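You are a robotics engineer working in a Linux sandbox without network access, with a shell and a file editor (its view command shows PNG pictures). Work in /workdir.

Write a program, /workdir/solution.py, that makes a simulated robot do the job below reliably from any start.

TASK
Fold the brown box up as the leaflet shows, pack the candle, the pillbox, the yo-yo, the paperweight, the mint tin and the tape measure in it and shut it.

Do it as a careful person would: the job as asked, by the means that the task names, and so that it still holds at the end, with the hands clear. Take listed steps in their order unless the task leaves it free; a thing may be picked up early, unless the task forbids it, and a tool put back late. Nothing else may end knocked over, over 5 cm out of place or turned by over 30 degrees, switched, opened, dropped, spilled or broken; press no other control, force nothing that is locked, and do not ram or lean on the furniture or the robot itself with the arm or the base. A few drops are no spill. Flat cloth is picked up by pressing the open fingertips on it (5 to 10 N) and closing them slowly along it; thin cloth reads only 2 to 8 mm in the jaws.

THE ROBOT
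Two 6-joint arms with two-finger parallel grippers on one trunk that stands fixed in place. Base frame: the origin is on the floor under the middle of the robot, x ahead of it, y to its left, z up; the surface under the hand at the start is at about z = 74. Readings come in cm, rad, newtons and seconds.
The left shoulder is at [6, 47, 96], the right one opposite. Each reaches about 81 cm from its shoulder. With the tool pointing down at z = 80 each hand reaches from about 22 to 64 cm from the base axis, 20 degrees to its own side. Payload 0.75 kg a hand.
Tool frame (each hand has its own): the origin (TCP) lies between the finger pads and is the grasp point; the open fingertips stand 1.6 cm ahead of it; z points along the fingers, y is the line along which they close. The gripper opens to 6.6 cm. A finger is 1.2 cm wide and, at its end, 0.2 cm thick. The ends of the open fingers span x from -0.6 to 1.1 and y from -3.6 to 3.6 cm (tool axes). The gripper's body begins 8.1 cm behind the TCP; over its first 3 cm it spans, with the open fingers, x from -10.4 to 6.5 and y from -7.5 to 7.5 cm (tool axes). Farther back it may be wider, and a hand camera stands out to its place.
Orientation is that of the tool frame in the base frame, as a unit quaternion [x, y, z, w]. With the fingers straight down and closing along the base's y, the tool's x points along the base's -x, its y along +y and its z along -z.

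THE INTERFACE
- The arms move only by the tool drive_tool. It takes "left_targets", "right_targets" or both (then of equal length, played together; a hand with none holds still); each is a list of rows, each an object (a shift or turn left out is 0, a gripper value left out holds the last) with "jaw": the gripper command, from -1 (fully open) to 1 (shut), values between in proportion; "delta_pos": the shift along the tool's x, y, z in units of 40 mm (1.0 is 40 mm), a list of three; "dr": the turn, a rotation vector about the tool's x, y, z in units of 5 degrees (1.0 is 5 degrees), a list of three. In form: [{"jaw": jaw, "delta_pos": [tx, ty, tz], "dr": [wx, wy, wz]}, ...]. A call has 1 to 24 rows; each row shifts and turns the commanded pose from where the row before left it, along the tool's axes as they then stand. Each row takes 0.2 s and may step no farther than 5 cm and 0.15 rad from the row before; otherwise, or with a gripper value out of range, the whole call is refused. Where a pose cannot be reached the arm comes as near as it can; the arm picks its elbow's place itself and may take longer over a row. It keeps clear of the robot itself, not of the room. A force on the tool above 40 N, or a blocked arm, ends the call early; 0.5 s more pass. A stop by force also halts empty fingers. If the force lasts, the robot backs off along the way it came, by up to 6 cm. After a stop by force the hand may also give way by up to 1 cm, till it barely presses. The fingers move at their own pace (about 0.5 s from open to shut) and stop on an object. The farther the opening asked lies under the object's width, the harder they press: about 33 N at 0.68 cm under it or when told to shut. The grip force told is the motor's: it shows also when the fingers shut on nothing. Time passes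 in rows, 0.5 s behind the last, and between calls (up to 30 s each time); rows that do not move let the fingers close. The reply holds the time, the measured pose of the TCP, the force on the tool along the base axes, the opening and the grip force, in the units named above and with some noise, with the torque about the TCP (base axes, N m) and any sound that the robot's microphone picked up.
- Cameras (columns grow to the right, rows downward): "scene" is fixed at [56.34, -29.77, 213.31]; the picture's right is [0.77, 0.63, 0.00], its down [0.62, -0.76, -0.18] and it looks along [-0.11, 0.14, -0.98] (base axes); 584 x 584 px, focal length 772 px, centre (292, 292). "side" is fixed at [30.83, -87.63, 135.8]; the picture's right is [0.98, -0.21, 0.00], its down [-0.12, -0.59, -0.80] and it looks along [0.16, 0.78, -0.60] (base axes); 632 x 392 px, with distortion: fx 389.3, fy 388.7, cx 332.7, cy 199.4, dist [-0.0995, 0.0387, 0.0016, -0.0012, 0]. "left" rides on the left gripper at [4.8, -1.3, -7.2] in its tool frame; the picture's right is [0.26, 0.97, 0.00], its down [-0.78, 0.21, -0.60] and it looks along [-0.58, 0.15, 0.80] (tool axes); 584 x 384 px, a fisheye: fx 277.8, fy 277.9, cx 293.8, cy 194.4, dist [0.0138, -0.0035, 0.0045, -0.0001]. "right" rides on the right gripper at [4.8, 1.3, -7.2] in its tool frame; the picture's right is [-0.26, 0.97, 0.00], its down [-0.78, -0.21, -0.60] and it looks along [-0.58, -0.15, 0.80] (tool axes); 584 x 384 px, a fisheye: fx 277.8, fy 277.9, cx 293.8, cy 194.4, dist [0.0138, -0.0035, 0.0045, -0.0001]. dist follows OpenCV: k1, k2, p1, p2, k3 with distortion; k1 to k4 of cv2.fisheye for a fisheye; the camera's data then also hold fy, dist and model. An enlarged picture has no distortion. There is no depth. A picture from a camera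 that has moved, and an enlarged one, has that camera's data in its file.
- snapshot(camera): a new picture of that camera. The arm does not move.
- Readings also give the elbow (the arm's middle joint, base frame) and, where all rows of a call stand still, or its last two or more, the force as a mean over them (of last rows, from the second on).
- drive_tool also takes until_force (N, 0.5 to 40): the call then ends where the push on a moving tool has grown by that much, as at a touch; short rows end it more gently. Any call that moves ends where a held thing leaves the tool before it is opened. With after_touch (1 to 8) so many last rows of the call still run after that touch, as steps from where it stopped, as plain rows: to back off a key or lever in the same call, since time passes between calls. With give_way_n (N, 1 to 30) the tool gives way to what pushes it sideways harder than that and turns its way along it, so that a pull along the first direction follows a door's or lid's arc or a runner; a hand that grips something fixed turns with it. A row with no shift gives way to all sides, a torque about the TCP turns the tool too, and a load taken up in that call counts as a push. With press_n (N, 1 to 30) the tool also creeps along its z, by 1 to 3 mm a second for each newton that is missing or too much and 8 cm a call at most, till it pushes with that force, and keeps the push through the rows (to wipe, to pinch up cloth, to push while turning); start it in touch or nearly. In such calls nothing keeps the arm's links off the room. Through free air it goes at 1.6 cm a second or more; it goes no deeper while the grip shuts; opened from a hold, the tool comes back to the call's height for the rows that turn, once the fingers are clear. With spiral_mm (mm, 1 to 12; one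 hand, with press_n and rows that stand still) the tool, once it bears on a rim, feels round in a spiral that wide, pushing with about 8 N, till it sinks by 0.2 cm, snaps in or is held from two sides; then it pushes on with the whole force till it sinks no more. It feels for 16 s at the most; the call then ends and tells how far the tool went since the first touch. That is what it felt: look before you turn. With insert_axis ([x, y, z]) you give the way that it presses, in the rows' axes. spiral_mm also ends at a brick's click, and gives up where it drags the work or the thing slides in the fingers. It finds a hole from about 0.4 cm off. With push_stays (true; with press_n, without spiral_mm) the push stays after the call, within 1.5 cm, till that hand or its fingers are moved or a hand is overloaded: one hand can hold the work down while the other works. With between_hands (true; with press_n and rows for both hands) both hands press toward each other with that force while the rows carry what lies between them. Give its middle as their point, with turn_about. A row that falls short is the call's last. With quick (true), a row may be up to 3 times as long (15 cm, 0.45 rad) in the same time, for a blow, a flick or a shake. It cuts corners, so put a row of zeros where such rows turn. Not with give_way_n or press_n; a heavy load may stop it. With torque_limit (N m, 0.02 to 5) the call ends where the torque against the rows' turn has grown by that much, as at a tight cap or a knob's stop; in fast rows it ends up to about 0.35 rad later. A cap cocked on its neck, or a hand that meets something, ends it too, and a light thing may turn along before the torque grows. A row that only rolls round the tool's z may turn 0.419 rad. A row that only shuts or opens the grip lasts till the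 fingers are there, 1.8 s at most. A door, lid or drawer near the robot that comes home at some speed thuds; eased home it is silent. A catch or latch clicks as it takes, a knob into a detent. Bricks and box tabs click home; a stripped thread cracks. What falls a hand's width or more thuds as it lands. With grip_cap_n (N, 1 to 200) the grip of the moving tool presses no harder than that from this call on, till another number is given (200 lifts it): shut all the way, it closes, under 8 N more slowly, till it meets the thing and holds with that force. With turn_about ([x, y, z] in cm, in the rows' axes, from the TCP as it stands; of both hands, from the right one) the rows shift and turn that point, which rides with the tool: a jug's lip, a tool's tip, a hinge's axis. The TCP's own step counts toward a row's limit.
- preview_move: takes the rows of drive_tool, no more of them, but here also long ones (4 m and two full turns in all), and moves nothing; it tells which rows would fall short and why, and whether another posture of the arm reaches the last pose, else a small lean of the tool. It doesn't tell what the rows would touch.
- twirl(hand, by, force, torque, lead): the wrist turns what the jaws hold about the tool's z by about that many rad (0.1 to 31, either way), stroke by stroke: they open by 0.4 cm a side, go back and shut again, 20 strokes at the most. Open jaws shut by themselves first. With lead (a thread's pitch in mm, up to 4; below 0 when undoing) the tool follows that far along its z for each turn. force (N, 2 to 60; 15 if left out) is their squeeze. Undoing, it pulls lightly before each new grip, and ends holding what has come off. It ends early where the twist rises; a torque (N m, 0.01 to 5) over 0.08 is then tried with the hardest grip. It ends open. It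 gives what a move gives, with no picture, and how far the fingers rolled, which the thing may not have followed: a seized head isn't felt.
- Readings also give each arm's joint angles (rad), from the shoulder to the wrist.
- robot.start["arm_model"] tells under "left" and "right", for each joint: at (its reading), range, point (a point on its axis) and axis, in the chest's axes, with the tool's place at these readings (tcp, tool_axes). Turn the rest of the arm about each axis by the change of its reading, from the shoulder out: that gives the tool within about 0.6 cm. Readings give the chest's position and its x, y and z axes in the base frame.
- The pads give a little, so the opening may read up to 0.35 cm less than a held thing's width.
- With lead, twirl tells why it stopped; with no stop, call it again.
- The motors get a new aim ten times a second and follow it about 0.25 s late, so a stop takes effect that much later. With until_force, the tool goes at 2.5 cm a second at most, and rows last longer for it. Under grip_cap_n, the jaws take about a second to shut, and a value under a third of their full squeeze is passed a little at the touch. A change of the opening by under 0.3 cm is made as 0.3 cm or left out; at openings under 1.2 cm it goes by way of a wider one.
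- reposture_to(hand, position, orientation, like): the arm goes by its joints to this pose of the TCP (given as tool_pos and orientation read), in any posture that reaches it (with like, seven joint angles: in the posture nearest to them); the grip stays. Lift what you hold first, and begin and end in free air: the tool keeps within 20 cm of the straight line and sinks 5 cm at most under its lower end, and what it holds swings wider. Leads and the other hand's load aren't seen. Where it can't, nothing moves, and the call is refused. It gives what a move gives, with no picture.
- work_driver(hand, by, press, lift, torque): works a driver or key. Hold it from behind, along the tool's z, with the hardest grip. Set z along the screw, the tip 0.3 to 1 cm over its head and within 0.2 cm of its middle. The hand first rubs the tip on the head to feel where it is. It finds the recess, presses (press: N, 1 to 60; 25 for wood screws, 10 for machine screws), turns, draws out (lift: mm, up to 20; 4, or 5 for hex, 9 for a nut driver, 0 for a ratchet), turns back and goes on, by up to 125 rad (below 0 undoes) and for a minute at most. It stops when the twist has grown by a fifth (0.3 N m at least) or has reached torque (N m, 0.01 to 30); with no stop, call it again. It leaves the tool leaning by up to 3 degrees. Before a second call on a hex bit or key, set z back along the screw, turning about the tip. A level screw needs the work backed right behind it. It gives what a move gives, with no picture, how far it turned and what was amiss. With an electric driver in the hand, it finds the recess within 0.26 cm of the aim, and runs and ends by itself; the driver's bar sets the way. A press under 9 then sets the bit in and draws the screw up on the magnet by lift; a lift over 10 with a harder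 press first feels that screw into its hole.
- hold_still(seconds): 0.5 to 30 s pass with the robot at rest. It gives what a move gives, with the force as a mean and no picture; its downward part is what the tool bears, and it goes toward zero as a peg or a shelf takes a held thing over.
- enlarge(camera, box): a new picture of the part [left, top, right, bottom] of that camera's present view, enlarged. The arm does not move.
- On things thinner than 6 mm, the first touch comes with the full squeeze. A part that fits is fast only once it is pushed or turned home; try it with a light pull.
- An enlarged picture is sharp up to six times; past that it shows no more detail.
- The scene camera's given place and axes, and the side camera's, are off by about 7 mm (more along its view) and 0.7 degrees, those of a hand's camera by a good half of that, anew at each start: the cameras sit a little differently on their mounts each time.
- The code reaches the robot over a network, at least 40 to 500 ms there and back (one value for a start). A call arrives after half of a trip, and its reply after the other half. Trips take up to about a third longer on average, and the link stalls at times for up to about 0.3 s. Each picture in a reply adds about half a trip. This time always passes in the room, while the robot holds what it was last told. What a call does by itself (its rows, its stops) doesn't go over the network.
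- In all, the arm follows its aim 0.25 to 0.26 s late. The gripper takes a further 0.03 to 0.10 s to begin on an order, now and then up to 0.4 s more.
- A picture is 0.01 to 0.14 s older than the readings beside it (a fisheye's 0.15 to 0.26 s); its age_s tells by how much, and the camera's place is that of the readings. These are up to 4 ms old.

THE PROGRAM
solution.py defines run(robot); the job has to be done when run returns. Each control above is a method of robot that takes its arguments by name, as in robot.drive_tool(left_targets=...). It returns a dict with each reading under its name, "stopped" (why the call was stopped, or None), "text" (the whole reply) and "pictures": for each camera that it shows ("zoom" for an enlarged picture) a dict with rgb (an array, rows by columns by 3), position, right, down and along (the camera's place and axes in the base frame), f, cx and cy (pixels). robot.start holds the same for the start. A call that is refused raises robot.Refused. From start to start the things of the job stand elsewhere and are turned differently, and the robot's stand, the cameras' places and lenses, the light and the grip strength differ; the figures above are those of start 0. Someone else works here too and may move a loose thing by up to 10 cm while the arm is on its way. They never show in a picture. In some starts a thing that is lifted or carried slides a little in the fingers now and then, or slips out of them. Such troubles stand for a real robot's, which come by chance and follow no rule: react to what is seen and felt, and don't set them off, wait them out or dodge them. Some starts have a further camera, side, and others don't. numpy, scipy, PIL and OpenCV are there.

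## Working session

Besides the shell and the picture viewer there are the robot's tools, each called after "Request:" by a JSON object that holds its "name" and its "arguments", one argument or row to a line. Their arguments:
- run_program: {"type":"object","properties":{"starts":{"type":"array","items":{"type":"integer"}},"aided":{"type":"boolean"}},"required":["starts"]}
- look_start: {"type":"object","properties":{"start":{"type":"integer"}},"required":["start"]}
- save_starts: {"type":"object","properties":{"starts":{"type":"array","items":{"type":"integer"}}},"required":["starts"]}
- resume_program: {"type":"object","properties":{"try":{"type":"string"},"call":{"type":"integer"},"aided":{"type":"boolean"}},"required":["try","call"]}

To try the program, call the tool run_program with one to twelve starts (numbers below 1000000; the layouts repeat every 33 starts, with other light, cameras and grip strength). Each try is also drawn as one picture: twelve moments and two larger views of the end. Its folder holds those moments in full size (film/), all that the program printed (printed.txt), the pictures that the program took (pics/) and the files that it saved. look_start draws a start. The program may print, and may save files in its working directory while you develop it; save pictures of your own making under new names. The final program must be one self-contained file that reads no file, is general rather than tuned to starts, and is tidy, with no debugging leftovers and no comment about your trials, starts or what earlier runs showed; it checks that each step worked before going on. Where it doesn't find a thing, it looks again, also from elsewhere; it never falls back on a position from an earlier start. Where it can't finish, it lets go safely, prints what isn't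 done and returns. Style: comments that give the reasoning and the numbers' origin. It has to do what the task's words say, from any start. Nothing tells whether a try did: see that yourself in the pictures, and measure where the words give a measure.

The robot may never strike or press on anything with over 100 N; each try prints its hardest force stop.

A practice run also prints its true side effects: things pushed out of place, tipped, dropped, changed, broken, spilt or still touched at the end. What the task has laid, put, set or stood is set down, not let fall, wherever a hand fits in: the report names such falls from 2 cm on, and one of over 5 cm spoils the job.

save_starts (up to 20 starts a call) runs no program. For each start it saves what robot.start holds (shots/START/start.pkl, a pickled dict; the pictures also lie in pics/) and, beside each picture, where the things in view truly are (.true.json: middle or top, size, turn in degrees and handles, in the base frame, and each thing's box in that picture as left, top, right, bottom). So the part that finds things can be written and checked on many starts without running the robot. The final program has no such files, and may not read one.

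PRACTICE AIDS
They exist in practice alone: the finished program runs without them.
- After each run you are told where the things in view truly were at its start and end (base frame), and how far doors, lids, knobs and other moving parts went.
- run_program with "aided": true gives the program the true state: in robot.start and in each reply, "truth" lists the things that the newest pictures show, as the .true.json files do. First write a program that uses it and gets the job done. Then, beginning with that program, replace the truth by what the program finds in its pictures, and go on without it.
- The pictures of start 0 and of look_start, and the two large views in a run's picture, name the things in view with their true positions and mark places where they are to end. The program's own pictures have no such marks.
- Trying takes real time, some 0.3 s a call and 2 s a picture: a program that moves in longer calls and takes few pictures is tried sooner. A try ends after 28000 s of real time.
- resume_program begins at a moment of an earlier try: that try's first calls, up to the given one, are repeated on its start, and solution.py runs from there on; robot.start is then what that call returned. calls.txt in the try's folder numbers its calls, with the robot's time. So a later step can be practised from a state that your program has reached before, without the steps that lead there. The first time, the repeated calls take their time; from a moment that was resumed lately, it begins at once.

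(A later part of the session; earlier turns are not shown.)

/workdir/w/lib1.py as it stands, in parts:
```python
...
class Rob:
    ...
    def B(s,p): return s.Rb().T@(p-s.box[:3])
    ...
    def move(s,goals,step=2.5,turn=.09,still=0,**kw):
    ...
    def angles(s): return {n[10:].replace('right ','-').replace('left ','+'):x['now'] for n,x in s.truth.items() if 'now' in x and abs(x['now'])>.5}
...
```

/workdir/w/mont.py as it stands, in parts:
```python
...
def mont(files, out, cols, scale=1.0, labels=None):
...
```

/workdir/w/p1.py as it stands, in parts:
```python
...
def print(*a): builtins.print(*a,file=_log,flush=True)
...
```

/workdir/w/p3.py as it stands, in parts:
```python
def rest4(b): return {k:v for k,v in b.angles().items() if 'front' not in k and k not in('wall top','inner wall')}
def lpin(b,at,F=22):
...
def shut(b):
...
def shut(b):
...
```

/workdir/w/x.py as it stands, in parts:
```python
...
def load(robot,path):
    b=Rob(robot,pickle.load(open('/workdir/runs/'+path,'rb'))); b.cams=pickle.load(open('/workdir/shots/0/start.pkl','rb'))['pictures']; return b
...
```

```bash
mkdir -p /workdir/s; cd /workdir
cat > s/a_geo.py <<'E'
"""Fold a roll-end mailer box from its flat blank, pack six things in it and shut it.

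Lengths are in cm, forces in N, angles in degrees unless they are joint angles or named as radians.

The job follows the leaflet: side walls, ears, front wall, inner wall into its slots, lid wings and tuck,
back wall; then the things go in and the lid is shut. Every step runs in a loop of look, check, act, so a
step that did not take, or a thing that was moved, is simply met again from what the pictures show.

Two facts shape all the folding. The creases are stiffer than the blank is heavy, so a flap only folds
while something holds the card beside its crease. And a crease springs back to about 0.55 of the angle it
was bent to, less 5 degrees, so a flap that has to stand upright is first bent nearly double.
"""
import re
from typing import NamedTuple, Optional

import cv2
import numpy as np
from scipy.optimize import least_squares
from scipy.spatial.transform import Rotation

# ------------------------------------------------------------------------------------------------ geometry

X, Y, UP = np.eye(3)
TABLE = 74.0    # height of the table top in the base frame
TIP = 1.75      # from the TCP to where the fingertips bear on a surface
WIDE = 6.6      # the gripper's full opening


def vec(*values):
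    return np.array(values, float)


def unit(v):
    return v / np.linalg.norm(v, axis=-1, keepdims=True)


def sin(degrees):
    return np.sin(np.radians(degrees))


def cos(degrees):
    return np.cos(np.radians(degrees))


def spin(rotation_vector):
    return Rotation.from_rotvec(rotation_vector).as_matrix()


def rotation_vector(matrix):
    return Rotation.from_matrix(matrix).as_rotvec()


def turn(axis, degrees):
    """Rotation matrix, or a stack of them for an array of angles."""
    return spin(np.multiply.outer(np.radians(degrees), axis))


class Pose(NamedTuple):
    """Place and axes of the tool, with the opening to ask for there (None keeps the last)."""
    p: np.ndarray
    R: np.ndarray
    opening: Optional[float] = None

    def shifted(self, by):
        return self._replace(p=self.p + by)

    def turned(self, rotation, about):
        return self._replace(p=about + rotation @ (self.p - about), R=rotation @ self.R)

    def pitched(self, degrees, about):
        """Leant about the closing line, which leaves the pads' planes as they are."""
        return self.turned(turn(self.R[:, 1], degrees), about)

    def opened(self, opening):
        return self._replace(opening=opening)

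    @property
    def tips(self):
        """The point midway between the fingertips."""
        return self.p + self.R[:, 2] * TIP


def hand_at(tips, along, across, opening=None):
    """The pose whose fingers point `along`, close along `across` and end either side of `tips`."""
    return Pose(tips - along * TIP, np.c_[np.cross(across, along), across, along], opening)


def straddle(tip, out, roll, width, sign, opening=None):
    """One fingertip on `tip`, the other `width` away in the direction `out` raised by `roll`.

    `sign` picks between the two hand orientations that do this."""
    across = out * cos(roll) + UP * sin(roll)
    return hand_at(tip + across * width / 2, out * sin(roll) - UP * cos(roll), sign * across, opening)


def straddle_outer(tip, out, roll, width, sign, opening=None):
    """As `straddle`, but `tip` is the place of the outer fingertip."""
    return straddle(tip - (out * cos(roll) + UP * sin(roll)) * width, out, roll, width, sign, opening)


# ----------------------------------------------------------------------------------------------- arm model
# Link lengths and joint ranges are those of robot.start["arm_model"]; the arms mirror each other.

SIDE = {"right": 1, "left": -1}
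UPPER_ARM, FOREARM, HAND = vec(6, 0, 30), 30.0, 19.97
JOINT_RANGE = np.array([[-3.05, 3.05], [-1.81, 1.22], [0.04, 3.1], [-3.05, 3.05], [-1.83, 2.19],
                        [-3.05, 3.05]])
# Radians that each joint yields per N m; the drives are soft enough to press by aiming past a surface.
SOFTNESS = vec(6, 2.5, 2.5, 10, 14, 40) / 1000
# Half the dead band, in radians, by which friction leaves each joint short of its aim.
DEAD_BAND = vec(2, 12.5, 6, 4, 3, 5) / 1000
# Points on the hand's outline in tool axes: fingers, finger rail, hand camera and the larger camera housing.
HAND_OUTLINE = np.array([(x, s * y, z) for s in (1, -1) for x, y, z in (
    (0.3, 3.5, 1.6), (0, 4.8, -1.4), (0, 6, -4.4), (2.5, 7.5, -7.3), (-2.5, 7.5, -7.3), (6.2, 2, -6.6),
    (-10.7, 2.5, -9))])


def shoulder(hand):
    return vec(6, -47 * SIDE[hand], 96)


def linkage(hand, q):
    """Tool place and axes at these joint angles, with a point on each joint's axis and its direction."""
    mirror = SIDE[hand]
    p, R, points, axes = shoulder(hand), np.eye(3), [], []
    links = (0 * UP, UPPER_ARM, FOREARM * UP, 0 * UP, 0 * UP, HAND * UP)
    for angle, axis, link in zip(q, (mirror * UP, Y, Y, mirror * UP, Y, mirror * UP), links):
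        points.append(p)
        axes.append(R @ axis)
        R = R @ spin(axis * angle)
        p = p + R @ link
    return p, R, np.array(points), np.array(axes)


def forward(hand, q):
    return Pose(*linkage(hand, q)[:2])


def inverse(hand, p, R):
    """Elbow-up joint angles for one pose or for arrays of poses; NaN where the arm is too short."""
    wrist = p - R[..., 2] * HAND - shoulder(hand)
    out = np.hypot(wrist[..., 0], wrist[..., 1])
    upper, kink = np.linalg.norm(UPPER_ARM), np.arctan2(UPPER_ARM[0], UPPER_ARM[2])
    with np.errstate(invalid="ignore"):
        elbow = np.arccos((out ** 2 + wrist[..., 2] ** 2 - upper ** 2 - FOREARM ** 2) / (2 * upper * FOREARM))
    heading = np.arctan2(wrist[..., 1], wrist[..., 0])
    lift = np.arctan2(out, wrist[..., 2]) - np.arctan2(FOREARM * np.sin(elbow), upper + FOREARM * np.cos(elbow))
    ch, sh, cp, sp = np.cos(heading), np.sin(heading), np.cos(lift + elbow), np.sin(lift + elbow)
    forearm = np.stack([np.stack([ch * cp, sh * cp, -sp], -1), np.stack([-sh, ch, 0 * ch], -1),
                        np.stack([ch * sp, sh * sp, cp], -1)], -2)
    M, mirror = forearm @ R, SIDE[hand]
    return np.stack([mirror * heading, lift - kink, elbow + kink, mirror * np.arctan2(M[..., 1, 2], M[..., 0, 2]),
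                     np.arccos(np.clip(M[..., 2, 2], -1, 1)),
                     mirror * np.arctan2(M[..., 2, 1], -M[..., 2, 0])], -1)


def outline_of(p, R):
    return p[..., None, :] + HAND_OUTLINE @ np.swapaxes(R, -1, -2)


def ease(hand, p, R):
    """How much room, roughly in cm, the arm has to spare at these poses; below 0 it cannot work there.

    It keeps off the stretched elbow, the straight wrist, the joints' ends (the shoulder needs some travel
    left to press with) and the robot's own platform, which the robot refuses to come nearer than x = 18."""
    q = inverse(hand, p, R)
    stretch = 60.0 - np.linalg.norm(p - R[..., 2] * HAND - shoulder(hand), axis=-1)
    body = outline_of(p, R)
    platform = (body[..., 0] - np.where(body[..., 2] < 86, 18.5, 15.5)).min(-1)
    joints = np.minimum.reduce([(1.16 - q[..., 1]) * 25, (q[..., 4] - 0.27) * 12, (2.1 - q[..., 4]) * 12,
                                (2.9 - abs(q[..., 3])) * 12, (2.95 - abs(q[..., 5])) * 12])
    return np.fmin(np.minimum(stretch, platform), joints)


def reaches(hand, poses, spare=0.0):
    return ease(hand, np.array([k.p for k in poses]), np.array([k.R for k in poses])).min() >= spare


def eased(hand, pose, about=None, spare=0.0):
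    """The pose leant toward the shoulder, about the fingertips, just as far as it takes to reach it."""
    axis = unit(np.cross(pose.p - shoulder(hand), UP))
    leant = [pose.turned(turn(axis, k), pose.tips if about is None else about) for k in range(45)]
    room = ease(hand, np.array([k.p for k in leant]), np.array([k.R for k in leant]))
    return leant[np.argmax(np.minimum(room, spare))]


def shoulder_load(points, axes, R):
    """Torque of the arm's own weight on the shoulder, in N m, from the link masses of this kind of arm."""
    masses = ((0.8, points[1] * 0.3 + points[2] * 0.7), (0.32, points[2] * 0.65 + points[4] * 0.35),
              (0.41, points[2] * 0.15 + points[4] * 0.85), (0.12, points[4] + R @ vec(0, 0, 4.5)),
              (0.6, points[4] + R @ vec(-1.2, 0, 9.5)))
    return sum(axes[1] @ np.cross((centre - points[1]) / 100, -9.81 * kg * UP) for kg, centre in masses)
E
cat > s/b_arms.py <<'E'


# -------------------------------------------------------------------------------------------------- motion

class Snag(Exception):
    """A move ended early; the step backs off, looks and tries again."""


class Unfinished(Exception):
    """A step cannot be done."""


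class Rig:
    """The robot, its newest readings and its two arms."""

    def __init__(self, robot):
        self.robot, self.reply, self.clicks = robot, robot.start, 0
        self.right, self.left = Arm(self, "right"), Arm(self, "left")
        self.arms = (self.right, self.left)

    def call(self, control, **arguments):
        self.reply = getattr(self.robot, control)(**arguments)
        for line in re.findall(r"heard:.*", self.reply["text"]):
            self.clicks += line.count("click")
        return self.reply

    def picture(self, camera, part=None):
        if part is None:
            return Camera(self.call("snapshot", camera=camera)["pictures"][camera])
        return Camera(self.call("enlarge", camera=camera, box=[int(k) for k in part])["pictures"]["zoom"])


class Arm:
    """Moves a hand to true poses: it allows for the joints' zero errors, their friction and the wanted push."""

    def __init__(self, rig, hand):
        self.rig, self.hand = rig, hand
        self.zero = np.zeros(6)         # true joint angles less their readings
        self.mount = np.zeros(6)        # error of the hand camera's given place and axes
        self.way = np.zeros(6)          # side of its dead band that each joint stands on, -1 to 1
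        self.bias = np.zeros((2, 6))    # learnt corrections of the dead band's two sides
        self.push = np.zeros(3)         # force to exert, base axes
        self.opening, self.cap, self.cap_sent = WIDE, 200, 200
        self.sent = self.reading()      # the commanded pose, from which rows count
        self.goal = self.pose()
        self.in_step = True             # whether `sent` is known to be what the robot holds

    def read(self, name):
        return self.rig.reply[f"{self.hand}_{name}"]

    def reading(self):
        return Pose(vec(*self.read("tool_pos")), Rotation.from_quat(self.read("orientation")).as_matrix())

    def joints(self):
        return vec(*self.read("joint angles"))[[0, 1, 3, 4, 5, 6]]      # the third reading is no real joint

    def pose(self):
        """The true pose; the tool reading adds the digits that the rounded joint readings lack."""
        q = self.joints()
        return forward(self.hand, q + self.zero).shifted(self.reading().p - forward(self.hand, q).p)

    def solve(self, pose):
        q = inverse(self.hand, pose.p, pose.R)
        if np.isnan(q).any():
            raise Snag(f"a pose is out of the {self.hand} arm's reach")
        return q

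    def aim(self, pose):
        """The pose to command so that the hand comes to `pose` and pushes as asked."""
        q = self.solve(pose)
        moved = np.nan_to_num(q - inverse(self.hand, self.goal.p, self.goal.R))
        self.way = np.clip(self.way + moved / 0.002, -1, 1)
        p, R, points, axes = linkage(self.hand, q)
        give = SOFTNESS * (np.cross(axes, p - points) @ self.push) / 100
        # While pressing, the shoulder's dead band must stay taken up toward the push, or the push is lost.
        self.way[1] = np.clip(self.way[1] + 4 * give[1] / DEAD_BAND[1], -1, 1)
        sag = vec(0.5, 3 + 2.6 * (shoulder_load(points, axes, R) - 6.6), 1, 0, 0, 0) / 1000
        friction = DEAD_BAND * self.way + self.bias.mean(0) + (self.bias[1] - self.bias[0]) / 2 * self.way
        self.goal = pose.opened(None)
        return forward(self.hand, q - self.zero - sag + friction + give)

    def rows_to(self, pose, quick):
        aim = self.aim(pose)
        if pose.opening is not None:
            self.opening = pose.opening
        shift, twist = aim.p - self.sent.p, rotation_vector(self.sent.R.T @ aim.R)
        count = int(max(np.linalg.norm(shift) / 4.8, np.linalg.norm(twist) / 0.148) / (3 if quick else 1)) + 1
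        rows = [{"jaw": float(np.clip(1 - 2 * self.opening / WIDE, -1, 1)),
                 "delta_pos": list((self.sent.R @ spin(twist * k / count)).T @ shift / count / 4),
                 "dr": list(np.degrees(twist) / count / 5)} for k in range(count)]
        self.sent = aim
        return rows

    def follow(self, poses, quick=False, carrying=False):
        """Pass through the poses, about one to a row."""
        poses = list(poses)
        for pose in poses:
            self.solve(pose)
        while poses:
            rows, owners = [], []
            while poses and len(rows) < 20:
                more = self.rows_to(poses[0], quick)
                rows += more
                owners += [poses.pop(0)] * len(more)
            for first in range(0, len(rows), 24):
                row = self.send(rows[first:first + 24], quick, carrying)
                if row is not None:
                    poses = owners[first + row:] + poses
                    self.goal = poses[0].opened(None)
                    break

    def send(self, rows, quick, carrying):
        """Run the rows. Returns the row to go on from if a harmless stop broke them off."""
        options = {"quick": True} if quick else {}
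        if self.cap != self.cap_sent:
            options["grip_cap_n"] = self.cap_sent = self.cap
        reply = self.rig.call("drive_tool", **{f"{self.hand}_targets": rows}, **options)
        if not reply["stopped"]:
            if "out of reach" in reply["text"]:
                self.in_step = False
                raise Snag(f"the {self.hand} hand fell short")
            return None
        # Any stop sets the command of both hands to where they stand, and so ends their pushes.
        for arm in self.rig.arms:
            arm.sent = arm.reading()
        if "left the tool" in reply["stopped"] and not carrying:
            # A flap that slides out of a pinch is part of folding it.
            for arm in self.rig.arms:
                if arm is not self and arm.push.any():
                    arm.stay()
            return int(re.search(r"row (\d+)", reply["stopped"])[1]) - 1
        for arm in self.rig.arms:
            arm.goal, arm.push = arm.pose(), np.zeros(3)
        raise Snag(reply["stopped"].split(";")[0])

    def straight(self, *stops, step=3.0, start=None):
        """Poses on straight lines through the stops."""
        poses, last = [], start or self.goal
        for stop in stops:
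            shift, twist = stop.p - last.p, rotation_vector(last.R.T @ stop.R)
            count = int(max(np.linalg.norm(shift) / step, np.linalg.norm(twist) / min(0.11, step / 20))) + 1
            poses += [Pose(last.p + shift * k, last.R @ spin(twist * k), stop.opening)
                      for k in np.arange(1, count + 1) / count]
            last = stop
        return poses

    def line(self, *stops, step=3.0, carrying=False):
        self.follow(self.straight(*stops, step=step), carrying=carrying)

    def travel(self, pose, height=9.0, carrying=False):
        """Go up till the fingertips are `height` over the table, across by the joints, and down to `pose`."""
        def lifted(k):
            return eased(self.hand, k.shifted(UP * max(0.0, TABLE + height - k.tips[2])), spare=-0.25)

        start, end = lifted(self.goal), lifted(pose)
        a, b = self.solve(start), self.solve(end)
        pace = 0.6 if carrying else 1.0
        count = int(max(abs(b - a)[:3].sum() / 0.1, abs(b - a)[3:].max() / 0.3) / pace) + 1
        across = [forward(self.hand, a + (b - a) * k / count).opened(pose.opening) for k in range(1, count + 1)]
        self.follow(self.straight(start) + across + self.straight(pose, start=end), quick=True, carrying=carrying)

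    def stay(self, rows=1):
        self.follow([self.goal] * rows)

    def settle(self, within=0.1, tries=3):
        """Close the gap that friction leaves between goal and pose, and remember what it took."""
        for _ in range(tries):
            if np.linalg.norm(self.pose().p - self.goal.p) <= within:
                return
            gap = self.solve(self.goal) - self.solve(self.pose())
            large = abs(gap) > vec(1, 1, 1, 3, 3, 6) / 1000
            backward = large & (np.sign(gap) != np.sign(self.way))
            self.way[backward] = 0.6 * np.sign(gap[backward])
            self.bias[(gap > 0).astype(int), np.arange(6)] += np.where(large & ~backward, gap, 0)
            self.bias = np.clip(self.bias, -0.02, 0.02)     # a larger gap is a contact, not friction
            self.stay()

    def bear(self, reading):
        """Press down till the force reads so much; about 10 N of that is the shoulder's friction."""
        self.push = -UP * max(reading - 14, 4)
        self.stay(2)
        for _ in range(4):
            missing = reading - self.read("ft_force")[2]
            if missing < 2.5:
                return
            self.push = self.push - UP * min(missing, 13) * 0.9
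            self.stay(2)

    def unload(self):
        """End the push with the next move."""
        self.push = np.zeros(3)

    def grip(self, opening, cap=200):
        self.opening, self.cap = opening, cap
        self.stay(3)
        return self.read("width")

    def back_off(self):
        """Let go and draw the fingers out along their own length, from wherever a move ended."""
        self.unload()
        here = self.pose()
        if here.tips[2] < TABLE + 8:
            self.grip(min(self.read("width") + 1.5, WIDE))
            out = here.shifted(-3 * here.R[:, 2])
            self.line(eased(self.hand, out), eased(self.hand, out.shifted(7 * UP)))
        if not self.in_step:
            # A row that fell short leaves the command unknown; a move by the joints sets it to the reading.
            here = self.reading()
            self.rig.call("reposture_to", hand=self.hand, position=list(here.p + UP),
                          orientation=list(Rotation.from_matrix(here.R).as_quat()), like=self.read("joint angles"))
            self.sent, self.goal, self.in_step = self.reading(), self.pose(), True
E
grep -o "heard.*" -r runs/036_start0/out.txt | head -2; grep -h "out of reach" -r runs/*/out.txt runs/*/printed.txt | sort | uniq -c | sort -rn | head -5 | cut -c1-300; grep -h "STOP" -r runs/*/out.txt runs/*/printed.txt | sed 's/row [0-9]*/row N/' | sort | uniq -c | sort -rn | cut -c1-220
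```

```text
heard: click, click
      7     if 'out of reach' in s.r['text']: raise ValueError('short')
      1   ! right hand out of reach, approached as far as the arm can: row 8 (row 8: the arm can't take that pose from this posture; short by 0.3 cm and 0.035 rad)
      1   ! right hand out of reach, approached as far as the arm can: row 6 (row 6: the arm would meet the robot's body; short by 0.8 cm and 0.0 rad)
      1   ! right hand out of reach, approached as far as the arm can: row 3 (row 3: the arm would meet the robot's body; short by 1.8 cm and 0.017 rad)
      1   ! right hand out of reach, approached as far as the arm can: row 3 (row 3: the arm would meet the robot's body; short by 0.5 cm and 0.0 rad)
     14 STOP stopped in row N (right hand): the held thing left the tool; the commanded pose is now the measured one
     10 STOP stopped in row N (right hand): the force on the tool passed its limit at 40 N (the readings are from after the stop); the commanded pose is now the measured one
      4 STOP stopped in row N (left hand): the force on the tool passed its limit at 40 N (the readings are from after the stop); the commanded pose is now the measured one
      2 STOP stopped in row N (right hand): the force on the tool passed its limit at 52 N (the readings are from after the stop); the commanded pose is now the measured one
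      2 STOP stopped in row N (left hand): the held thing left the tool; the commanded pose is now the measured one
      1 STOP stopped in row N (right hand): the force on the tool passed its limit at 48 N (the readings are from after the stop); the commanded pose is now the measured one
      1 STOP stopped in row N (right hand): the force on the tool passed its limit at 46 N (the readings are from after the stop); the commanded pose is now the measured one
      1 STOP stopped in row N (right hand): the force on the tool passed its limit at 45 N (the readings are from after the stop); the commanded pose is now the measured one
      1 STOP stopped in row N (right hand): the force on the tool passed its limit at 44 N (the readings are from after the stop); the commanded pose is now the measured one
      1 STOP stopped in row N (left hand): the force on the tool passed its limit at 56 N (the readings are from after the stop); the commanded pose is now the measured one
      1 STOP stopped in row N (left hand): the force on the tool changed by as much as was asked; the commanded pose now lies on the row's line, as far along as the tool got
```

```bash
cd /workdir; cat > s/c_box.py <<'E'


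# ----------------------------------------------------------------------------------------------- box model
# Box frame: origin under the middle of the floor, Y toward the front wall, X toward the "far" side (the box
# is worked with its front to the robot's left). Outlines are measured on the flat blank.

CARD = 0.3                          # thickness; every hinge lies in the middle of it
HALF_WIDTH, HALF_DEPTH = 10.15, 8.65
WALL, ROLL_TOP, INNER_WALL, BACK_WALL, LID = 4.51, 0.67, 4.29, 4.57, 16.28     # hinge to hinge or edge
RIM = 4.8                           # height of the rolled front wall
ENDS = {"far": 1, "near": -1}


class Panel(NamedTuple):
    parent: Optional[str]
    hinge: np.ndarray       # middle of the crease, on the flat blank
    out: np.ndarray         # direction from the crease to the free edge, on the flat blank
    outline: list           # counter-clockwise


def mirrored(points):
    return [(-x, y) for x, y in points[::-1]]


def blank_panels():
    def panel(parent, x, y, out, outline):
        return Panel(parent, vec(x, y, CARD / 2), out, outline)

    def across(parent, y, out, half):
        return panel(parent, 0, y, out, half + mirrored(half))

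    panels = {
        "floor": across(None, 0, Y, [(10.15, -8.65), (10.15, 8.65)]),
        "front wall": across("floor", 8.65, Y, [(10.2, 8.65), (10.33, 9.25), (10.33, 13.16)]),
        "wall top": across("front wall", 13.16, Y, [(9.92, 13.16), (9.92, 13.83)]),
        "inner wall": across("wall top", 13.83, Y, [(9.92, 13.83), (9.62, 18.12), (7.37, 18.12), (7.18, 18.43),
                                                    (4.08, 18.43), (3.88, 18.12)]),
        "back wall": across("floor", -8.65, -Y, [(10.19, -13.22), (10.19, -8.65)]),
        "lid": across("back wall", -13.22, -Y, [(9.66, -29.5), (9.66, -13.22)]),
        "tuck": across("lid", -29.5, -Y, [(8.08, -33.24), (9.28, -29.5)]),
    }
    for end, s in ENDS.items():
        flip = list if s > 0 else mirrored
        side = f"{end} side"
        panels[side] = panel("floor", 10.15 * s, 0, s * X, flip([(10.15, -8.3), (14.7, -8.3), (14.7, 8.3),
                                                                 (10.15, 8.3)]))
        panels[f"{end} front ear"] = panel(side, 12.5 * s, 8.3, Y, flip([
            (10.52, 8.3), (14.51, 8.3), (14.51, 12.2), (13.52, 14.17), (10.52, 14.17)]))
        panels[f"{end} back ear"] = panel(side, 12.5 * s, -8.3, -Y, flip([
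            (10.52, -8.3), (10.52, -13.63), (13.52, -13.63), (14.51, -11.62), (14.51, -8.3)]))
        panels[f"{end} wing"] = panel("lid", 9.66 * s, -22.5, s * X, flip([
            (9.66, -13.8), (9.66, -28.95), (13.45, -27.45), (13.45, -17.93), (12.47, -16.05), (11.52, -14.78),
            (10.61, -14.08)]))
    return panels


PANELS = blank_panels()
NAMES = list(PANELS)
HINGES = NAMES[1:]
CELL, CORNER = 0.04, vec(-16, -35)      # grain and origin of the blank's raster


def blank_raster():
    """Which panel each point of the flat blank belongs to; -1 beside it."""
    raster = np.full((1400, 800), -1, np.int16)
    for k, panel in enumerate(PANELS.values()):
        corners = ((np.array(panel.outline) - CORNER) / CELL - 0.5) * 16
        cv2.fillPoly(raster, [np.round(corners).astype(np.int32)], k, shift=4)
    return raster


RASTER = blank_raster()


def panel_under(xy):
    cells = np.clip((xy - CORNER) / CELL, 0, [799, 1399]).astype(int)
    return RASTER[cells[..., 1], cells[..., 0]]


def edge_samples(spacing=0.45):
    """Points along all cut edges and creases: panel, place, outward normal and whether it is a crease."""
    samples = []
    for k, panel in enumerate(PANELS.values()):
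        corners = np.array(panel.outline, float)
        for a, b in zip(corners, np.roll(corners, -1, 0)):
            length = np.linalg.norm(b - a)
            count, normal = int((length - 0.3) / spacing), vec(b[1] - a[1], a[0] - b[0]) / length
            for share in (np.arange(count) + 0.5) / max(count, 1):
                place = a + (b - a) * (0.15 + share * (length - 0.3)) / length
                beyond = panel_under(place + 0.08 * normal)
                if beyond < 0 or NAMES[beyond] == panel.parent:
                    samples.append((k, (*place, CARD / 2), (*normal, 0), beyond >= 0))
    return [np.array(column) for column in zip(*samples)]


EDGE_PANEL, EDGE_PLACE, EDGE_NORMAL, EDGE_IS_CREASE = edge_samples()


class Box:
    """Where the box stands and how far each crease is folded."""

    def __init__(self, origin, yaw, angles=None):
        self.origin, self.yaw = vec(*origin), float(yaw)
        self.angles = dict(angles or dict.fromkeys(HINGES, 0.0))

    def moved(self, origin, yaw):
        return Box(origin, yaw, self.angles)

    def folded(self, angles):
        return Box(self.origin, self.yaw, {**self.angles, **angles})

    @property
    def R(self):
        return turn(UP, self.yaw)

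    def point(self, local):
        return self.origin + local @ self.R.T

    def local(self, point):
        return (point - self.origin) @ self.R

    def world(self, pose):
        return Pose(self.point(pose.p), self.R @ pose.R, pose.opening)

    def frames(self):
        """For each panel the rotation and shift that take the flat blank's points to the base frame."""
        frames = {"floor": (self.R, self.origin)}
        for name in HINGES:
            panel = PANELS[name]
            R, t = frames[panel.parent]
            fold = turn(np.cross(panel.out, UP), self.angles[name])
            frames[name] = (R @ fold, t + R @ (panel.hinge - fold @ panel.hinge))
        return [np.array(column) for column in zip(*(frames[name] for name in NAMES))]

    def edges(self):
        R, t = self.frames()
        return np.einsum("nij,nj->ni", R[EDGE_PANEL], EDGE_PLACE) + t[EDGE_PANEL]

    def cast(self, eye, rays, panels=None):
        """How far each ray goes till it meets card, and the panel that it meets (-1: none)."""
        depth, met = np.full(rays.shape[:-1], np.inf), np.full(rays.shape[:-1], -1)
        for k, (R, t) in enumerate(zip(*self.frames())):
            if panels is not None and k not in panels:
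                continue
            start, along = (eye - t) @ R, rays @ R
            for face in (0.0, CARD):
                reach = (face - start[2]) / (along[..., 2] + 1e-12)
                hit = (reach > 0) & (reach < depth) & (panel_under(start[:2] + reach[..., None] * along[..., :2]) == k)
                depth[hit], met[hit] = reach[hit], k
        return depth, met

    def front_profile(self):
        """Joints of the front wall's strip as (y, z) from its hinge, and the direction of each piece."""
        slopes = np.cumsum([self.angles[name] for name in ("front wall", "wall top", "inner wall")])
        pieces = np.c_[cos(slopes), sin(slopes)] * vec(WALL, ROLL_TOP, INNER_WALL)[:, None]
        return np.cumsum(pieces, 0), slopes
E
cat > s/d_cam.py <<'E'


# ------------------------------------------------------------------------------------------------- cameras

class Camera:
    """A picture with the lens and the pose of the camera that took it."""

    def __init__(self, picture):
        self.image = np.asarray(picture["rgb"], np.float32)
        self.p = vec(*picture["position"])
        u, _, v = np.linalg.svd(np.c_[picture["right"], picture["down"], picture["along"]])
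        self.R = u @ v
        self.focal = vec(picture["f"], picture.get("fy", picture["f"]))
        self.centre = vec(picture["cx"], picture["cy"]) - 0.5       # pixel centres lie at whole numbers
        self.fisheye = picture.get("model") == "fisheye"
        self.dist = vec(*picture.get("dist", [0] * 5))
        self.size = vec(*self.image.shape[1::-1])

    def widening(self, angle):
        return 1 + np.polyval(self.dist[3::-1], angle ** 2) * angle ** 2

    def project(self, points):
        v = (points - self.p) @ self.R
        if self.fisheye:
            off_axis = np.hypot(v[..., :1], v[..., 1:2]) + 1e-9
            angle = np.arctan2(off_axis, v[..., 2:])
            return v[..., :2] / off_axis * angle * self.widening(angle) * self.focal + self.centre
        return v[..., :2] / np.maximum(v[..., 2:], 1e-3) * self.focal + self.centre

    def rays(self, pixels):
        v = (pixels - self.centre) / self.focal
        if not self.fisheye:
            return unit(np.concatenate([v, np.ones_like(v[..., :1])], -1)) @ self.R.T
        angle = radius = np.linalg.norm(v, axis=-1, keepdims=True) + 1e-9
        for _ in range(4):
            angle = radius / self.widening(angle)
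        return np.concatenate([v / radius * np.sin(angle), np.cos(angle)], -1) @ self.R.T

    def shows(self, pixels, border=3):
        return ((pixels > border) & (pixels < self.size - 1 - border)).all(-1)

    def frame_round(self, points, spare=12):
        """The square part of the picture that holds these points."""
        pixels = self.project(points)
        low, high = pixels.min(0) - spare, pixels.max(0) + spare
        half = min(max((high - low).max(), self.size[0] / 6), self.size.min()) / 2
        middle = np.clip((low + high) / 2, half, self.size - half)
        return np.r_[middle - half, middle + half]


def sample(image, pixels, outside=0.0):
    """Bilinear samples at an array of pixel places of two or more dimensions."""
    return cv2.remap(image, pixels[..., 0].astype(np.float32), pixels[..., 1].astype(np.float32),
                     cv2.INTER_LINEAR, borderMode=cv2.BORDER_CONSTANT, borderValue=(outside,) * 3)


def blur(image, sigma):
    return cv2.GaussianBlur(image, (0, 0), sigma)


def disc(radius):
    return cv2.getStructuringElement(cv2.MORPH_ELLIPSE, (2 * radius + 1,) * 2)


def morph(mask, operation, radius):
    return cv2.morphologyEx(mask.astype(np.uint8), operation, disc(radius)) > 0


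def warmth(image):
    """Red against blue, free of brightness: about 0.6 on card, 0 on the table and the robot, below on blue."""
    return np.log((image[..., 0] + 8) / (image[..., 2] + 8))


def lightness(image):
    return np.log(image.mean(-1) + 8)


class Grid:
    """A level raster in the base frame; its rows run along y and its columns along x."""

    def __init__(self, low, high, cell):
        self.low, self.cell = vec(*low), cell
        self.xy = np.stack(np.meshgrid(*(np.arange(a, b, cell) for a, b in zip(low, high))), -1)

    def points(self, z):
        return np.concatenate([self.xy, np.full_like(self.xy[..., :1], z)], -1)

    def cells(self, points):
        return (points[..., :2] - self.low) / self.cell

    def look_up(self, values, points):
        cells = np.clip(np.round(self.cells(points)), 0, vec(*self.xy.shape[1::-1]) - 1).astype(int)
        return values[cells[..., 1], cells[..., 0]]

    def view(self, camera, z):
        """The picture as seen from straight above, true for whatever lies at height z."""
        points = self.points(z)
        pixels = camera.project(points)
        pixels_per_cell = self.cell * camera.focal[0] / np.linalg.norm(points.mean((0, 1)) - camera.p)
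        return sample(blur(camera.image, max(0.4 * pixels_per_cell, 0.5)), pixels)

    def distance_to(self, mask):
        """Signed distance in cm, negative inside the mask."""
        def outside(k):
            return cv2.distanceTransform((~k).astype(np.uint8), cv2.DIST_L2, 5)

        return np.clip((outside(mask) - outside(~mask)) * self.cell, -50, 50)
E
cat > w/t3.py <<'E'
import pickle,json,glob,sys
for f in 'a_geo b_arms c_box d_cam'.split(): exec(open(f's/{f}.py').read())
sys.path.insert(0,'w'); from mont import mont
G=Grid((10,-75),(85,60),.4)
ims=[];L=[]
for s in range(20):
    st=pickle.load(open(f'shots/{s}/start.pkl','rb')); c=Camera(st['pictures']['scene']); v=G.view(c,74)
    w=warmth(v); l=lightness(v)
    T={t['name']:t for t in json.load(open(glob.glob(f'shots/{s}/pics/*scene.true.json')[0]))['things']}
    b=T['brown box']; B=Box((*b['centre'][:2],74),b['yaw']+180); P=B.local(G.points(74))[...,:2]; m=panel_under(P)>=0
    ring=morph(m,cv2.MORPH_DILATE,12)&~morph(m,cv2.MORPH_DILATE,4); m=morph(m,cv2.MORPH_ERODE,3)
    pc=lambda a:np.round(np.percentile(a,[5,25,50,75,95]),2)
    print(s,'card w',pc(w[m]),'l',pc(l[m]),'ring w',pc(w[ring]),'l',pc(l[ring]))
    if s in(0,6,13,17): ims+=[np.clip(w*200+100,0,255).astype(np.uint8)[::-1,::-1].T.copy(),np.clip((l-3)*100,0,255).astype(np.uint8)[::-1,::-1].T.copy()]
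mont([cv2.cvtColor(i,cv2.COLOR_GRAY2BGR) for i in ims],'w/m.png',4,1.4,list(range(8)))
E
python3 w/t3.py
```

```text
0 card w [0.41 0.42 0.43 0.44 0.46] l [4.63 4.69 4.73 4.78 4.83] ring w [-0.04 -0.03 -0.03 -0.02  0.06] l [3.75 4.81 4.91 5.02 5.13]
1 card w [0.03 0.44 0.46 0.46 0.47] l [4.31 4.69 4.74 4.8  4.84] ring w [-0.02 -0.01 -0.    0.01  0.03] l [4.04 4.54 4.89 5.01 5.14]
2 card w [-0.04  0.32  0.4   0.41  0.42] l [3.86 4.49 4.61 4.71 4.78] ring w [-0.07 -0.06 -0.05 -0.04  0.05] l [4.05 4.75 4.88 4.96 5.1 ]
3 card w [-0.    0.05  0.43  0.46  0.48] l [3.75 3.92 4.6  4.79 4.95] ring w [-0.01 -0.    0.01  0.02  0.05] l [4.18 4.65 4.88 5.07 5.26]
4 card w [0.44 0.45 0.46 0.47 0.48] l [4.69 4.74 4.77 4.81 4.84] ring w [-0.01 -0.01 -0.    0.01  0.16] l [3.22 4.81 4.95 5.02 5.14]
5 card w [0.07 0.38 0.5  0.51 0.53] l [3.87 4.7  4.81 4.86 4.91] ring w [-0.38  0.04  0.05  0.08  0.49] l [4.11 4.54 4.96 5.06 5.16]
6 card w [0.38 0.39 0.4  0.41 0.42] l [5.05 5.1  5.13 5.16 5.19] ring w [-0.06 -0.06 -0.05 -0.04  0.04] l [4.05 5.13 5.29 5.35 5.46]
7 card w [-0.02  0.01  0.41  0.42  0.43] l [3.91 4.15 4.69 4.76 4.81] ring w [-0.21 -0.05 -0.04 -0.02  0.44] l [3.91 4.37 4.94 5.03 5.11]
8 card w [0.03 0.44 0.45 0.46 0.47] l [4.18 4.8  4.88 4.92 4.97] ring w [-0.02 -0.01 -0.01 -0.    0.03] l [4.27 4.99 5.09 5.13 5.23]
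9 card w [0.42 0.55 0.56 0.57 0.58] l [4.47 4.65 4.74 4.8  4.86] ring w [0.09 0.1  0.12 0.14 0.5 ] l [3.97 4.37 4.6  4.97 5.11]
10 card w [0.01 0.03 0.44 0.46 0.48] l [3.78 3.96 4.6  4.67 4.74] ring w [-0.37 -0.01 -0.01  0.01  0.38] l [3.77 4.35 4.86 4.91 4.99]
11 card w [0.45 0.46 0.47 0.48 0.49] l [4.67 4.76 4.84 4.89 4.93] ring w [0.   0.01 0.01 0.05 0.46] l [3.89 4.48 5.05 5.11 5.22]
12 card w [-0.01  0.1   0.42  0.43  0.45] l [3.74 4.49 4.58 4.76 4.82] ring w [-0.04 -0.04 -0.03 -0.02  0.09] l [3.82 4.76 4.93 5.01 5.08]
13 card w [0.08 0.46 0.48 0.48 0.5 ] l [3.97 4.41 4.49 4.58 4.65] ring w [-0.    0.01  0.02  0.05  0.09] l [3.48 3.76 3.94 4.55 4.9 ]
14 card w [-0.02  0.    0.29  0.43  0.44] l [3.79 4.1  4.55 4.72 4.82] ring w [-0.04 -0.04 -0.03 -0.    0.1 ] l [3.92 4.8  4.93 5.02 5.11]
15 card w [0.03 0.45 0.47 0.48 0.49] l [4.06 4.7  4.74 4.78 4.82] ring w [-0.    0.    0.01  0.03  0.13] l [4.23 4.75 4.94 5.   5.1 ]
16 card w [0.1  0.12 0.46 0.54 0.55] l [3.87 4.07 4.59 4.73 4.86] ring w [-0.34  0.07  0.08  0.14  0.5 ] l [3.94 4.53 4.96 5.02 5.11]
17 card w [0.07 0.49 0.5  0.51 0.52] l [4.05 4.73 4.77 4.81 4.86] ring w [0.03 0.03 0.04 0.06 0.13] l [3.93 4.61 4.95 5.01 5.14]
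18 card w [0.09 0.51 0.52 0.53 0.54] l [4.02 4.65 4.7  4.76 4.8 ] ring w [0.05 0.05 0.06 0.07 0.15] l [4.33 4.79 4.89 4.99 5.1 ]
19 card w [0.42 0.48 0.49 0.5  0.51] l [4.67 4.78 4.81 4.86 4.89] ring w [0.02 0.02 0.03 0.07 0.46] l [3.92 4.55 4.98 5.06 5.17]
```

View /workdir/w/m.png

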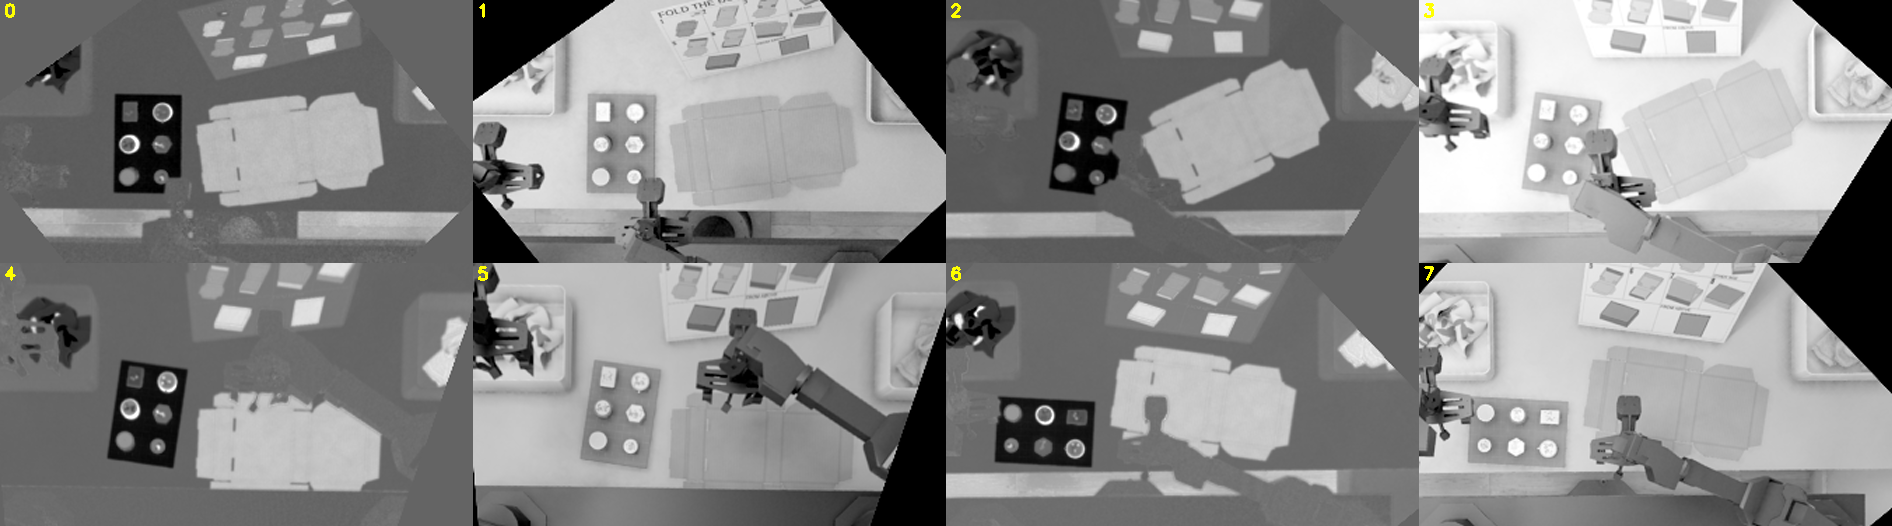

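```bash
cd /workdir; cat > s/f_room.py <<'E'


# ------------------------------------------------------------------------------------------ the table's map

CARD_WARMTH = 0.46      # how much warmer card is than the grey table, under any light
BOARD_TOP, THING_TOP, BASKET_TOP = 0.9, 3.6, 10.0       # heights over the table


def neutral_of(view):
    """Warmth and lightness of the table, the commonest bright and colourless surface in a view."""
    warm, light = warmth(view), lightness(view)
    plain = (abs(warm) < 0.25) & (light > np.percentile(light, 55))
    counts, edges = np.histogram(warm[plain], 25, (-0.25, 0.25))
    neutral = edges[counts.argmax()] + 0.01
    return neutral, np.median(light[plain & (abs(warm - neutral) < 0.03)])


def find_box(camera, box, turns):
    """Slide the box's silhouette over the card-coloured parts of the table, turned by each of `turns`."""
    grid = Grid((0, -90), (90, 45), 0.5)
    view = grid.view(camera, TABLE)
    neutral, table_light = neutral_of(view)
    card = np.clip((warmth(view) - neutral) / CARD_WARMTH * 2 - 1, -1, 1)
    card[(card < 0) & (lightness(view) < table_light - 0.55)] = 0       # the robot hides what lies there
    patch = Grid(box.origin[:2] - 40, box.origin[:2] + 40.1, grid.cell)
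    shape = box.cast(camera.p, unit(patch.points(TABLE) - camera.p))[1] >= 0
    rim = morph(shape, cv2.MORPH_DILATE, 4) & ~shape
    # The rim weighs as much as the shape, so a stretch of wooden floor scores nothing.
    template = (shape / shape.sum() - rim / rim.sum()).astype(np.float32)
    best = (-np.inf,)
    for angle in turns:
        turned = cv2.warpAffine(template, cv2.getRotationMatrix2D((80, 80), -float(angle), 1), (161, 161))
        score = cv2.filter2D(card, -1, turned, borderType=cv2.BORDER_CONSTANT)
        cell = np.unravel_index(score.argmax(), score.shape)
        best = max(best, (score[cell], *grid.xy[cell], angle))
    score, x, y, angle = best
    return box.moved((x, y, TABLE), (box.yaw + angle + 180) % 360 - 180), score


class Room:
    """Where the table ends and how high the things on it stand."""
    LEVELS = vec(0, 1.6, 4.2, 7, 10.6, 15, 20)

    def __init__(self, cameras, blank):
        """The pictures differ in where the arms stand; the brightest of them shows each spot."""
        grid = self.grid = Grid((5, -85), (90, 65), 0.4)
        views = np.array([grid.view(camera, TABLE) for camera in cameras])
        brightest = np.array([blur(lightness(view), 2) for view in views]).argmax(0)
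        view = np.take_along_axis(views, brightest[None, ..., None], 0)[0]
        neutral, table_light = neutral_of(view)
        warm, light = blur(warmth(view), 1) - neutral, lightness(view)
        under_blank = morph(panel_under(blank.local(grid.points(TABLE))[..., :2]) >= 0, cv2.MORPH_DILATE, 4)
        hidden = morph((light < table_light - 0.65) & (warm > -0.2), cv2.MORPH_DILATE, 2)

        # The table is the smooth, grey stretch that the blank lies on.
        smooth = np.hypot(*np.gradient(blur(light, 1))) < 0.028
        grey = morph(smooth & (abs(warm) < 0.06) & ~hidden, cv2.MORPH_OPEN, 2)
        labels = cv2.connectedComponents((grey | under_blank).astype(np.uint8))[1]
        table = grey & (labels == np.median(labels[under_blank]))
        top = self.hull(table)
        self.support = grid.distance_to(~morph(top, cv2.MORPH_DILATE, 1))

        blue = self.largest(morph(warm < -0.25, cv2.MORPH_OPEN, 1))
        corners = cv2.boxPoints(cv2.minAreaRect(cv2.findNonZero(blue.astype(np.uint8))))
        board = cv2.fillPoly(np.zeros(blue.shape, np.uint8), [np.round(corners).astype(np.int32)], 1) > 0
        self.off_board = grid.distance_to(board)

        # Beyond the table's near edge there is only floor; anything else that is not table stands on it.
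        standing = ~(morph(table, cv2.MORPH_DILATE, 1) | under_blank | hidden | (self.off_board < 1.5))
        standing = morph(standing & np.maximum.accumulate(self.support > 1, axis=1), cv2.MORPH_OPEN, 3)
        self.height = np.select([standing, self.off_board < -1.8, board], [BASKET_TOP, THING_TOP, BOARD_TOP], 0)
        self.mark_leaflet(standing, morph(warm > 0.2, cv2.MORPH_OPEN, 2))
        self.clear = np.array([grid.distance_to(self.height > max(level - 0.6, 0)) for level in self.LEVELS])

    @staticmethod
    def hull(mask):
        corners = cv2.convexHull(cv2.findNonZero(mask.astype(np.uint8)))
        return cv2.fillPoly(np.zeros(mask.shape, np.uint8), [corners], 1) > 0

    @staticmethod
    def largest(mask):
        _, labels, stats, _ = cv2.connectedComponentsWithStats(mask.astype(np.uint8))
        if len(stats) < 2:
            raise Unfinished("the board is not in view")
        return labels == 1 + stats[1:, cv2.CC_STAT_AREA].argmax()

    def mark_leaflet(self, standing, brown):
        """The leaflet, known by its many brown drawings, leans back: it rises by 1.3 cm a cm at most."""
        count, labels = cv2.connectedComponents(standing.astype(np.uint8))
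        for k in range(1, count):
            part = labels == k
            if cv2.connectedComponents((part & brown).astype(np.uint8))[0] > 4:
                self.height[part] = (1 + 1.3 * self.grid.cell * np.cumsum(part, axis=1))[part]

    def clearance(self, points):
        """Level distance from each point to the nearest thing that stands as high."""
        level = np.clip(np.searchsorted(self.LEVELS, points[..., 2] - TABLE, "right") - 1, 0, None)
        cells = np.clip(np.round(self.grid.cells(points)), 0, vec(*self.height.shape[::-1]) - 1).astype(int)
        return self.clear[level, cells[..., 1], cells[..., 0]]

    def ease(self, hand, p, R):
        return np.minimum(ease(hand, p, R), self.clearance(outline_of(p, R)).min(-1) - 0.8)


class Need(NamedTuple):
    """What a step asks of one arm: any one of the ways, each a few key poses in the box frame."""
    hand: str
    ways: dict


class Places:
    """Many places for the box, judged all at once."""

    def __init__(self, room, origins, yaws):
        self.room, self.origins, self.yaws = room, origins, yaws
        self.R = turn(UP, yaws)

    def points(self, local):
        return self.origins[:, None] + local @ np.swapaxes(self.R, 1, 2)

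    def only(self, chosen):
        return Places(self.room, self.origins[chosen], self.yaws[chosen])

    def footing(self, box):
        """Room round the box; its floor and side walls have to lie on the table."""
        clear = self.room.clearance(self.points(box.local(box.edges()[::4]))).min(1) - 0.6
        reach = HALF_WIDTH + (4.2 if box.angles["near side"] < 50 else 0)
        feet = [(-reach, 0, 0)] + [(-9, y, 0) for y in (-8, 8)] + [(-7, -26, 0)]
        return np.minimum(clear, self.room.grid.look_up(self.room.support, self.points(np.array(feet))).min(1))

    def ease(self, hand, poses):
        p = self.points(np.array([pose.p for pose in poses]))
        return self.room.ease(hand, p, self.R[:, None] @ np.array([pose.R for pose in poses])).min(1)

    def suit(self, needs):
        worst = np.full(len(self.yaws), 9.0)
        for need in needs:
            worst = np.minimum(worst, np.max([self.ease(need.hand, poses) for poses in need.ways.values()], 0))
        return worst


def place_of(room, box):
    return Places(room, box.origin[None], vec(box.yaw))


def best_way(room, box, need):
    """The first way that has room enough, or else the roomiest."""
    here = place_of(room, box)
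    return max(need.ways, key=lambda way: min(here.ease(need.hand, need.ways[way])[0], 0.5))


def better_place(room, box, needs, later, mover):
    """Where to move the box for `needs`, with an eye on `later`; None if it is as well off where it is."""
    here = place_of(room, box)
    now = here.suit(needs)[0]
    if now >= 0:
        return None
    x, y, yaw = (k.ravel() for k in np.meshgrid(np.arange(26, 50.0), np.arange(-38, -4.0), np.arange(-60, 36, 4.0)))
    places = Places(room, np.c_[x, y, np.full_like(x, TABLE)], yaw)
    least = min(here.footing(box)[0], 0.3) - 0.3
    for share in (1, 0.75, 0.5, 0.25):      # the way there has to be as free as the place itself
        on_the_way = Places(room, box.origin + (places.origins - box.origin) * share,
                            box.yaw + (places.yaws - box.yaw) * share)
        places = places.only(on_the_way.footing(box) >= least)
        if not len(places.yaws):
            return None
    suit = np.minimum(places.suit(needs + [mover]), places.footing(box) + 1)
    trip = np.linalg.norm(places.origins - box.origin, axis=1) + abs(places.yaws - box.yaw) / 4
    best = np.argmax(np.minimum(suit, 1.5) + 0.3 * np.clip(places.suit(later), -4, 1) - 0.02 * trip)
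    return box.moved(places.origins[best], places.yaws[best]) if suit[best] > now + 0.3 else None
E
cat > w/t3.py <<'E'
import pickle,json,glob,sys,time
for f in 'a_geo b_arms c_box d_cam f_room'.split(): exec(open(f's/{f}.py').read())
sys.path.insert(0,'w'); from mont import mont
ims=[];L=[];rooms={}
for s in range(20):
    st=pickle.load(open(f'shots/{s}/start.pkl','rb')); c=Camera(st['pictures']['scene']); t0=time.time()
    T={t['name']:t for t in json.load(open(glob.glob(f'shots/{s}/pics/*scene.true.json')[0]))['things']}
    b=T['brown box']; B,sc=find_box(c,Box((42,-15,74),0),np.arange(-180,180,3)); t1=time.time()
    r=Room([c],B); print(s,round(sc,2),B.origin[:2]-b['centre'][:2],round((B.yaw-b['yaw'])%360-180,1),round(t1-t0,1),round(time.time()-t1,1))
    v=r.grid.view(c,74)[...,::-1]*.7; v[...,2]+=np.clip(r.height,0,12)*10; v[...,1]+=(r.support>0)*40; v[...,0]+=(r.height>12)*80
    ims.append(np.clip(v,0,255).astype(np.uint8)[::-1,::-1].transpose(1,0,2).copy())
mont(ims,'w/m.png',5,1,list(range(20)))
E
python3 w/t3.py
```

```text
0 1.7 [ 0.6 -0.3] -2.0 0.4 0.0
1 1.47 [-0.5 -0.7] 0.0 0.4 0.0
2 1.29 [-1.   0.9] 1.0 0.4 0.0
3 0.89 [12.8 62.8] 14.0 0.4 0.0
4 1.66 [0.3 1.2] 1.0 0.4 0.0
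5 1.44 [2.5 0.3] -2.0 0.4 0.0
6 1.65 [ 0.  -0.1] 1.0 0.4 0.0
7 1.19 [-0.2  0.1] 1.0 0.4 0.0
8 1.56 [ 1.  -0.5] -1.0 0.4 0.0
9 1.32 [-0.1  1.2] 0.0 0.4 0.0
10 1.12 [1.6 0.5] 2.0 0.4 0.0
11 1.34 [-0.3 -0.6] -1.0 0.4 0.0
12 1.45 [ 1.7 -1.6] 1.0 0.4 0.0
13 1.1 [ 1.4 -2. ] -2.0 0.4 0.0
14 1.22 [-0.5  1.6] -1.0 0.4 0.0
15 1.51 [0.  2.1] -1.0 0.4 0.0
16 1.06 [-0.4  0.3] 1.0 0.4 0.0
17 1.54 [1.  0.4] 0.0 0.4 0.0
18 1.5 [-0.8 -0.5] 0.0 0.4 0.0
19 1.34 [0.5 0.3] 1.0 0.4 0.0
```

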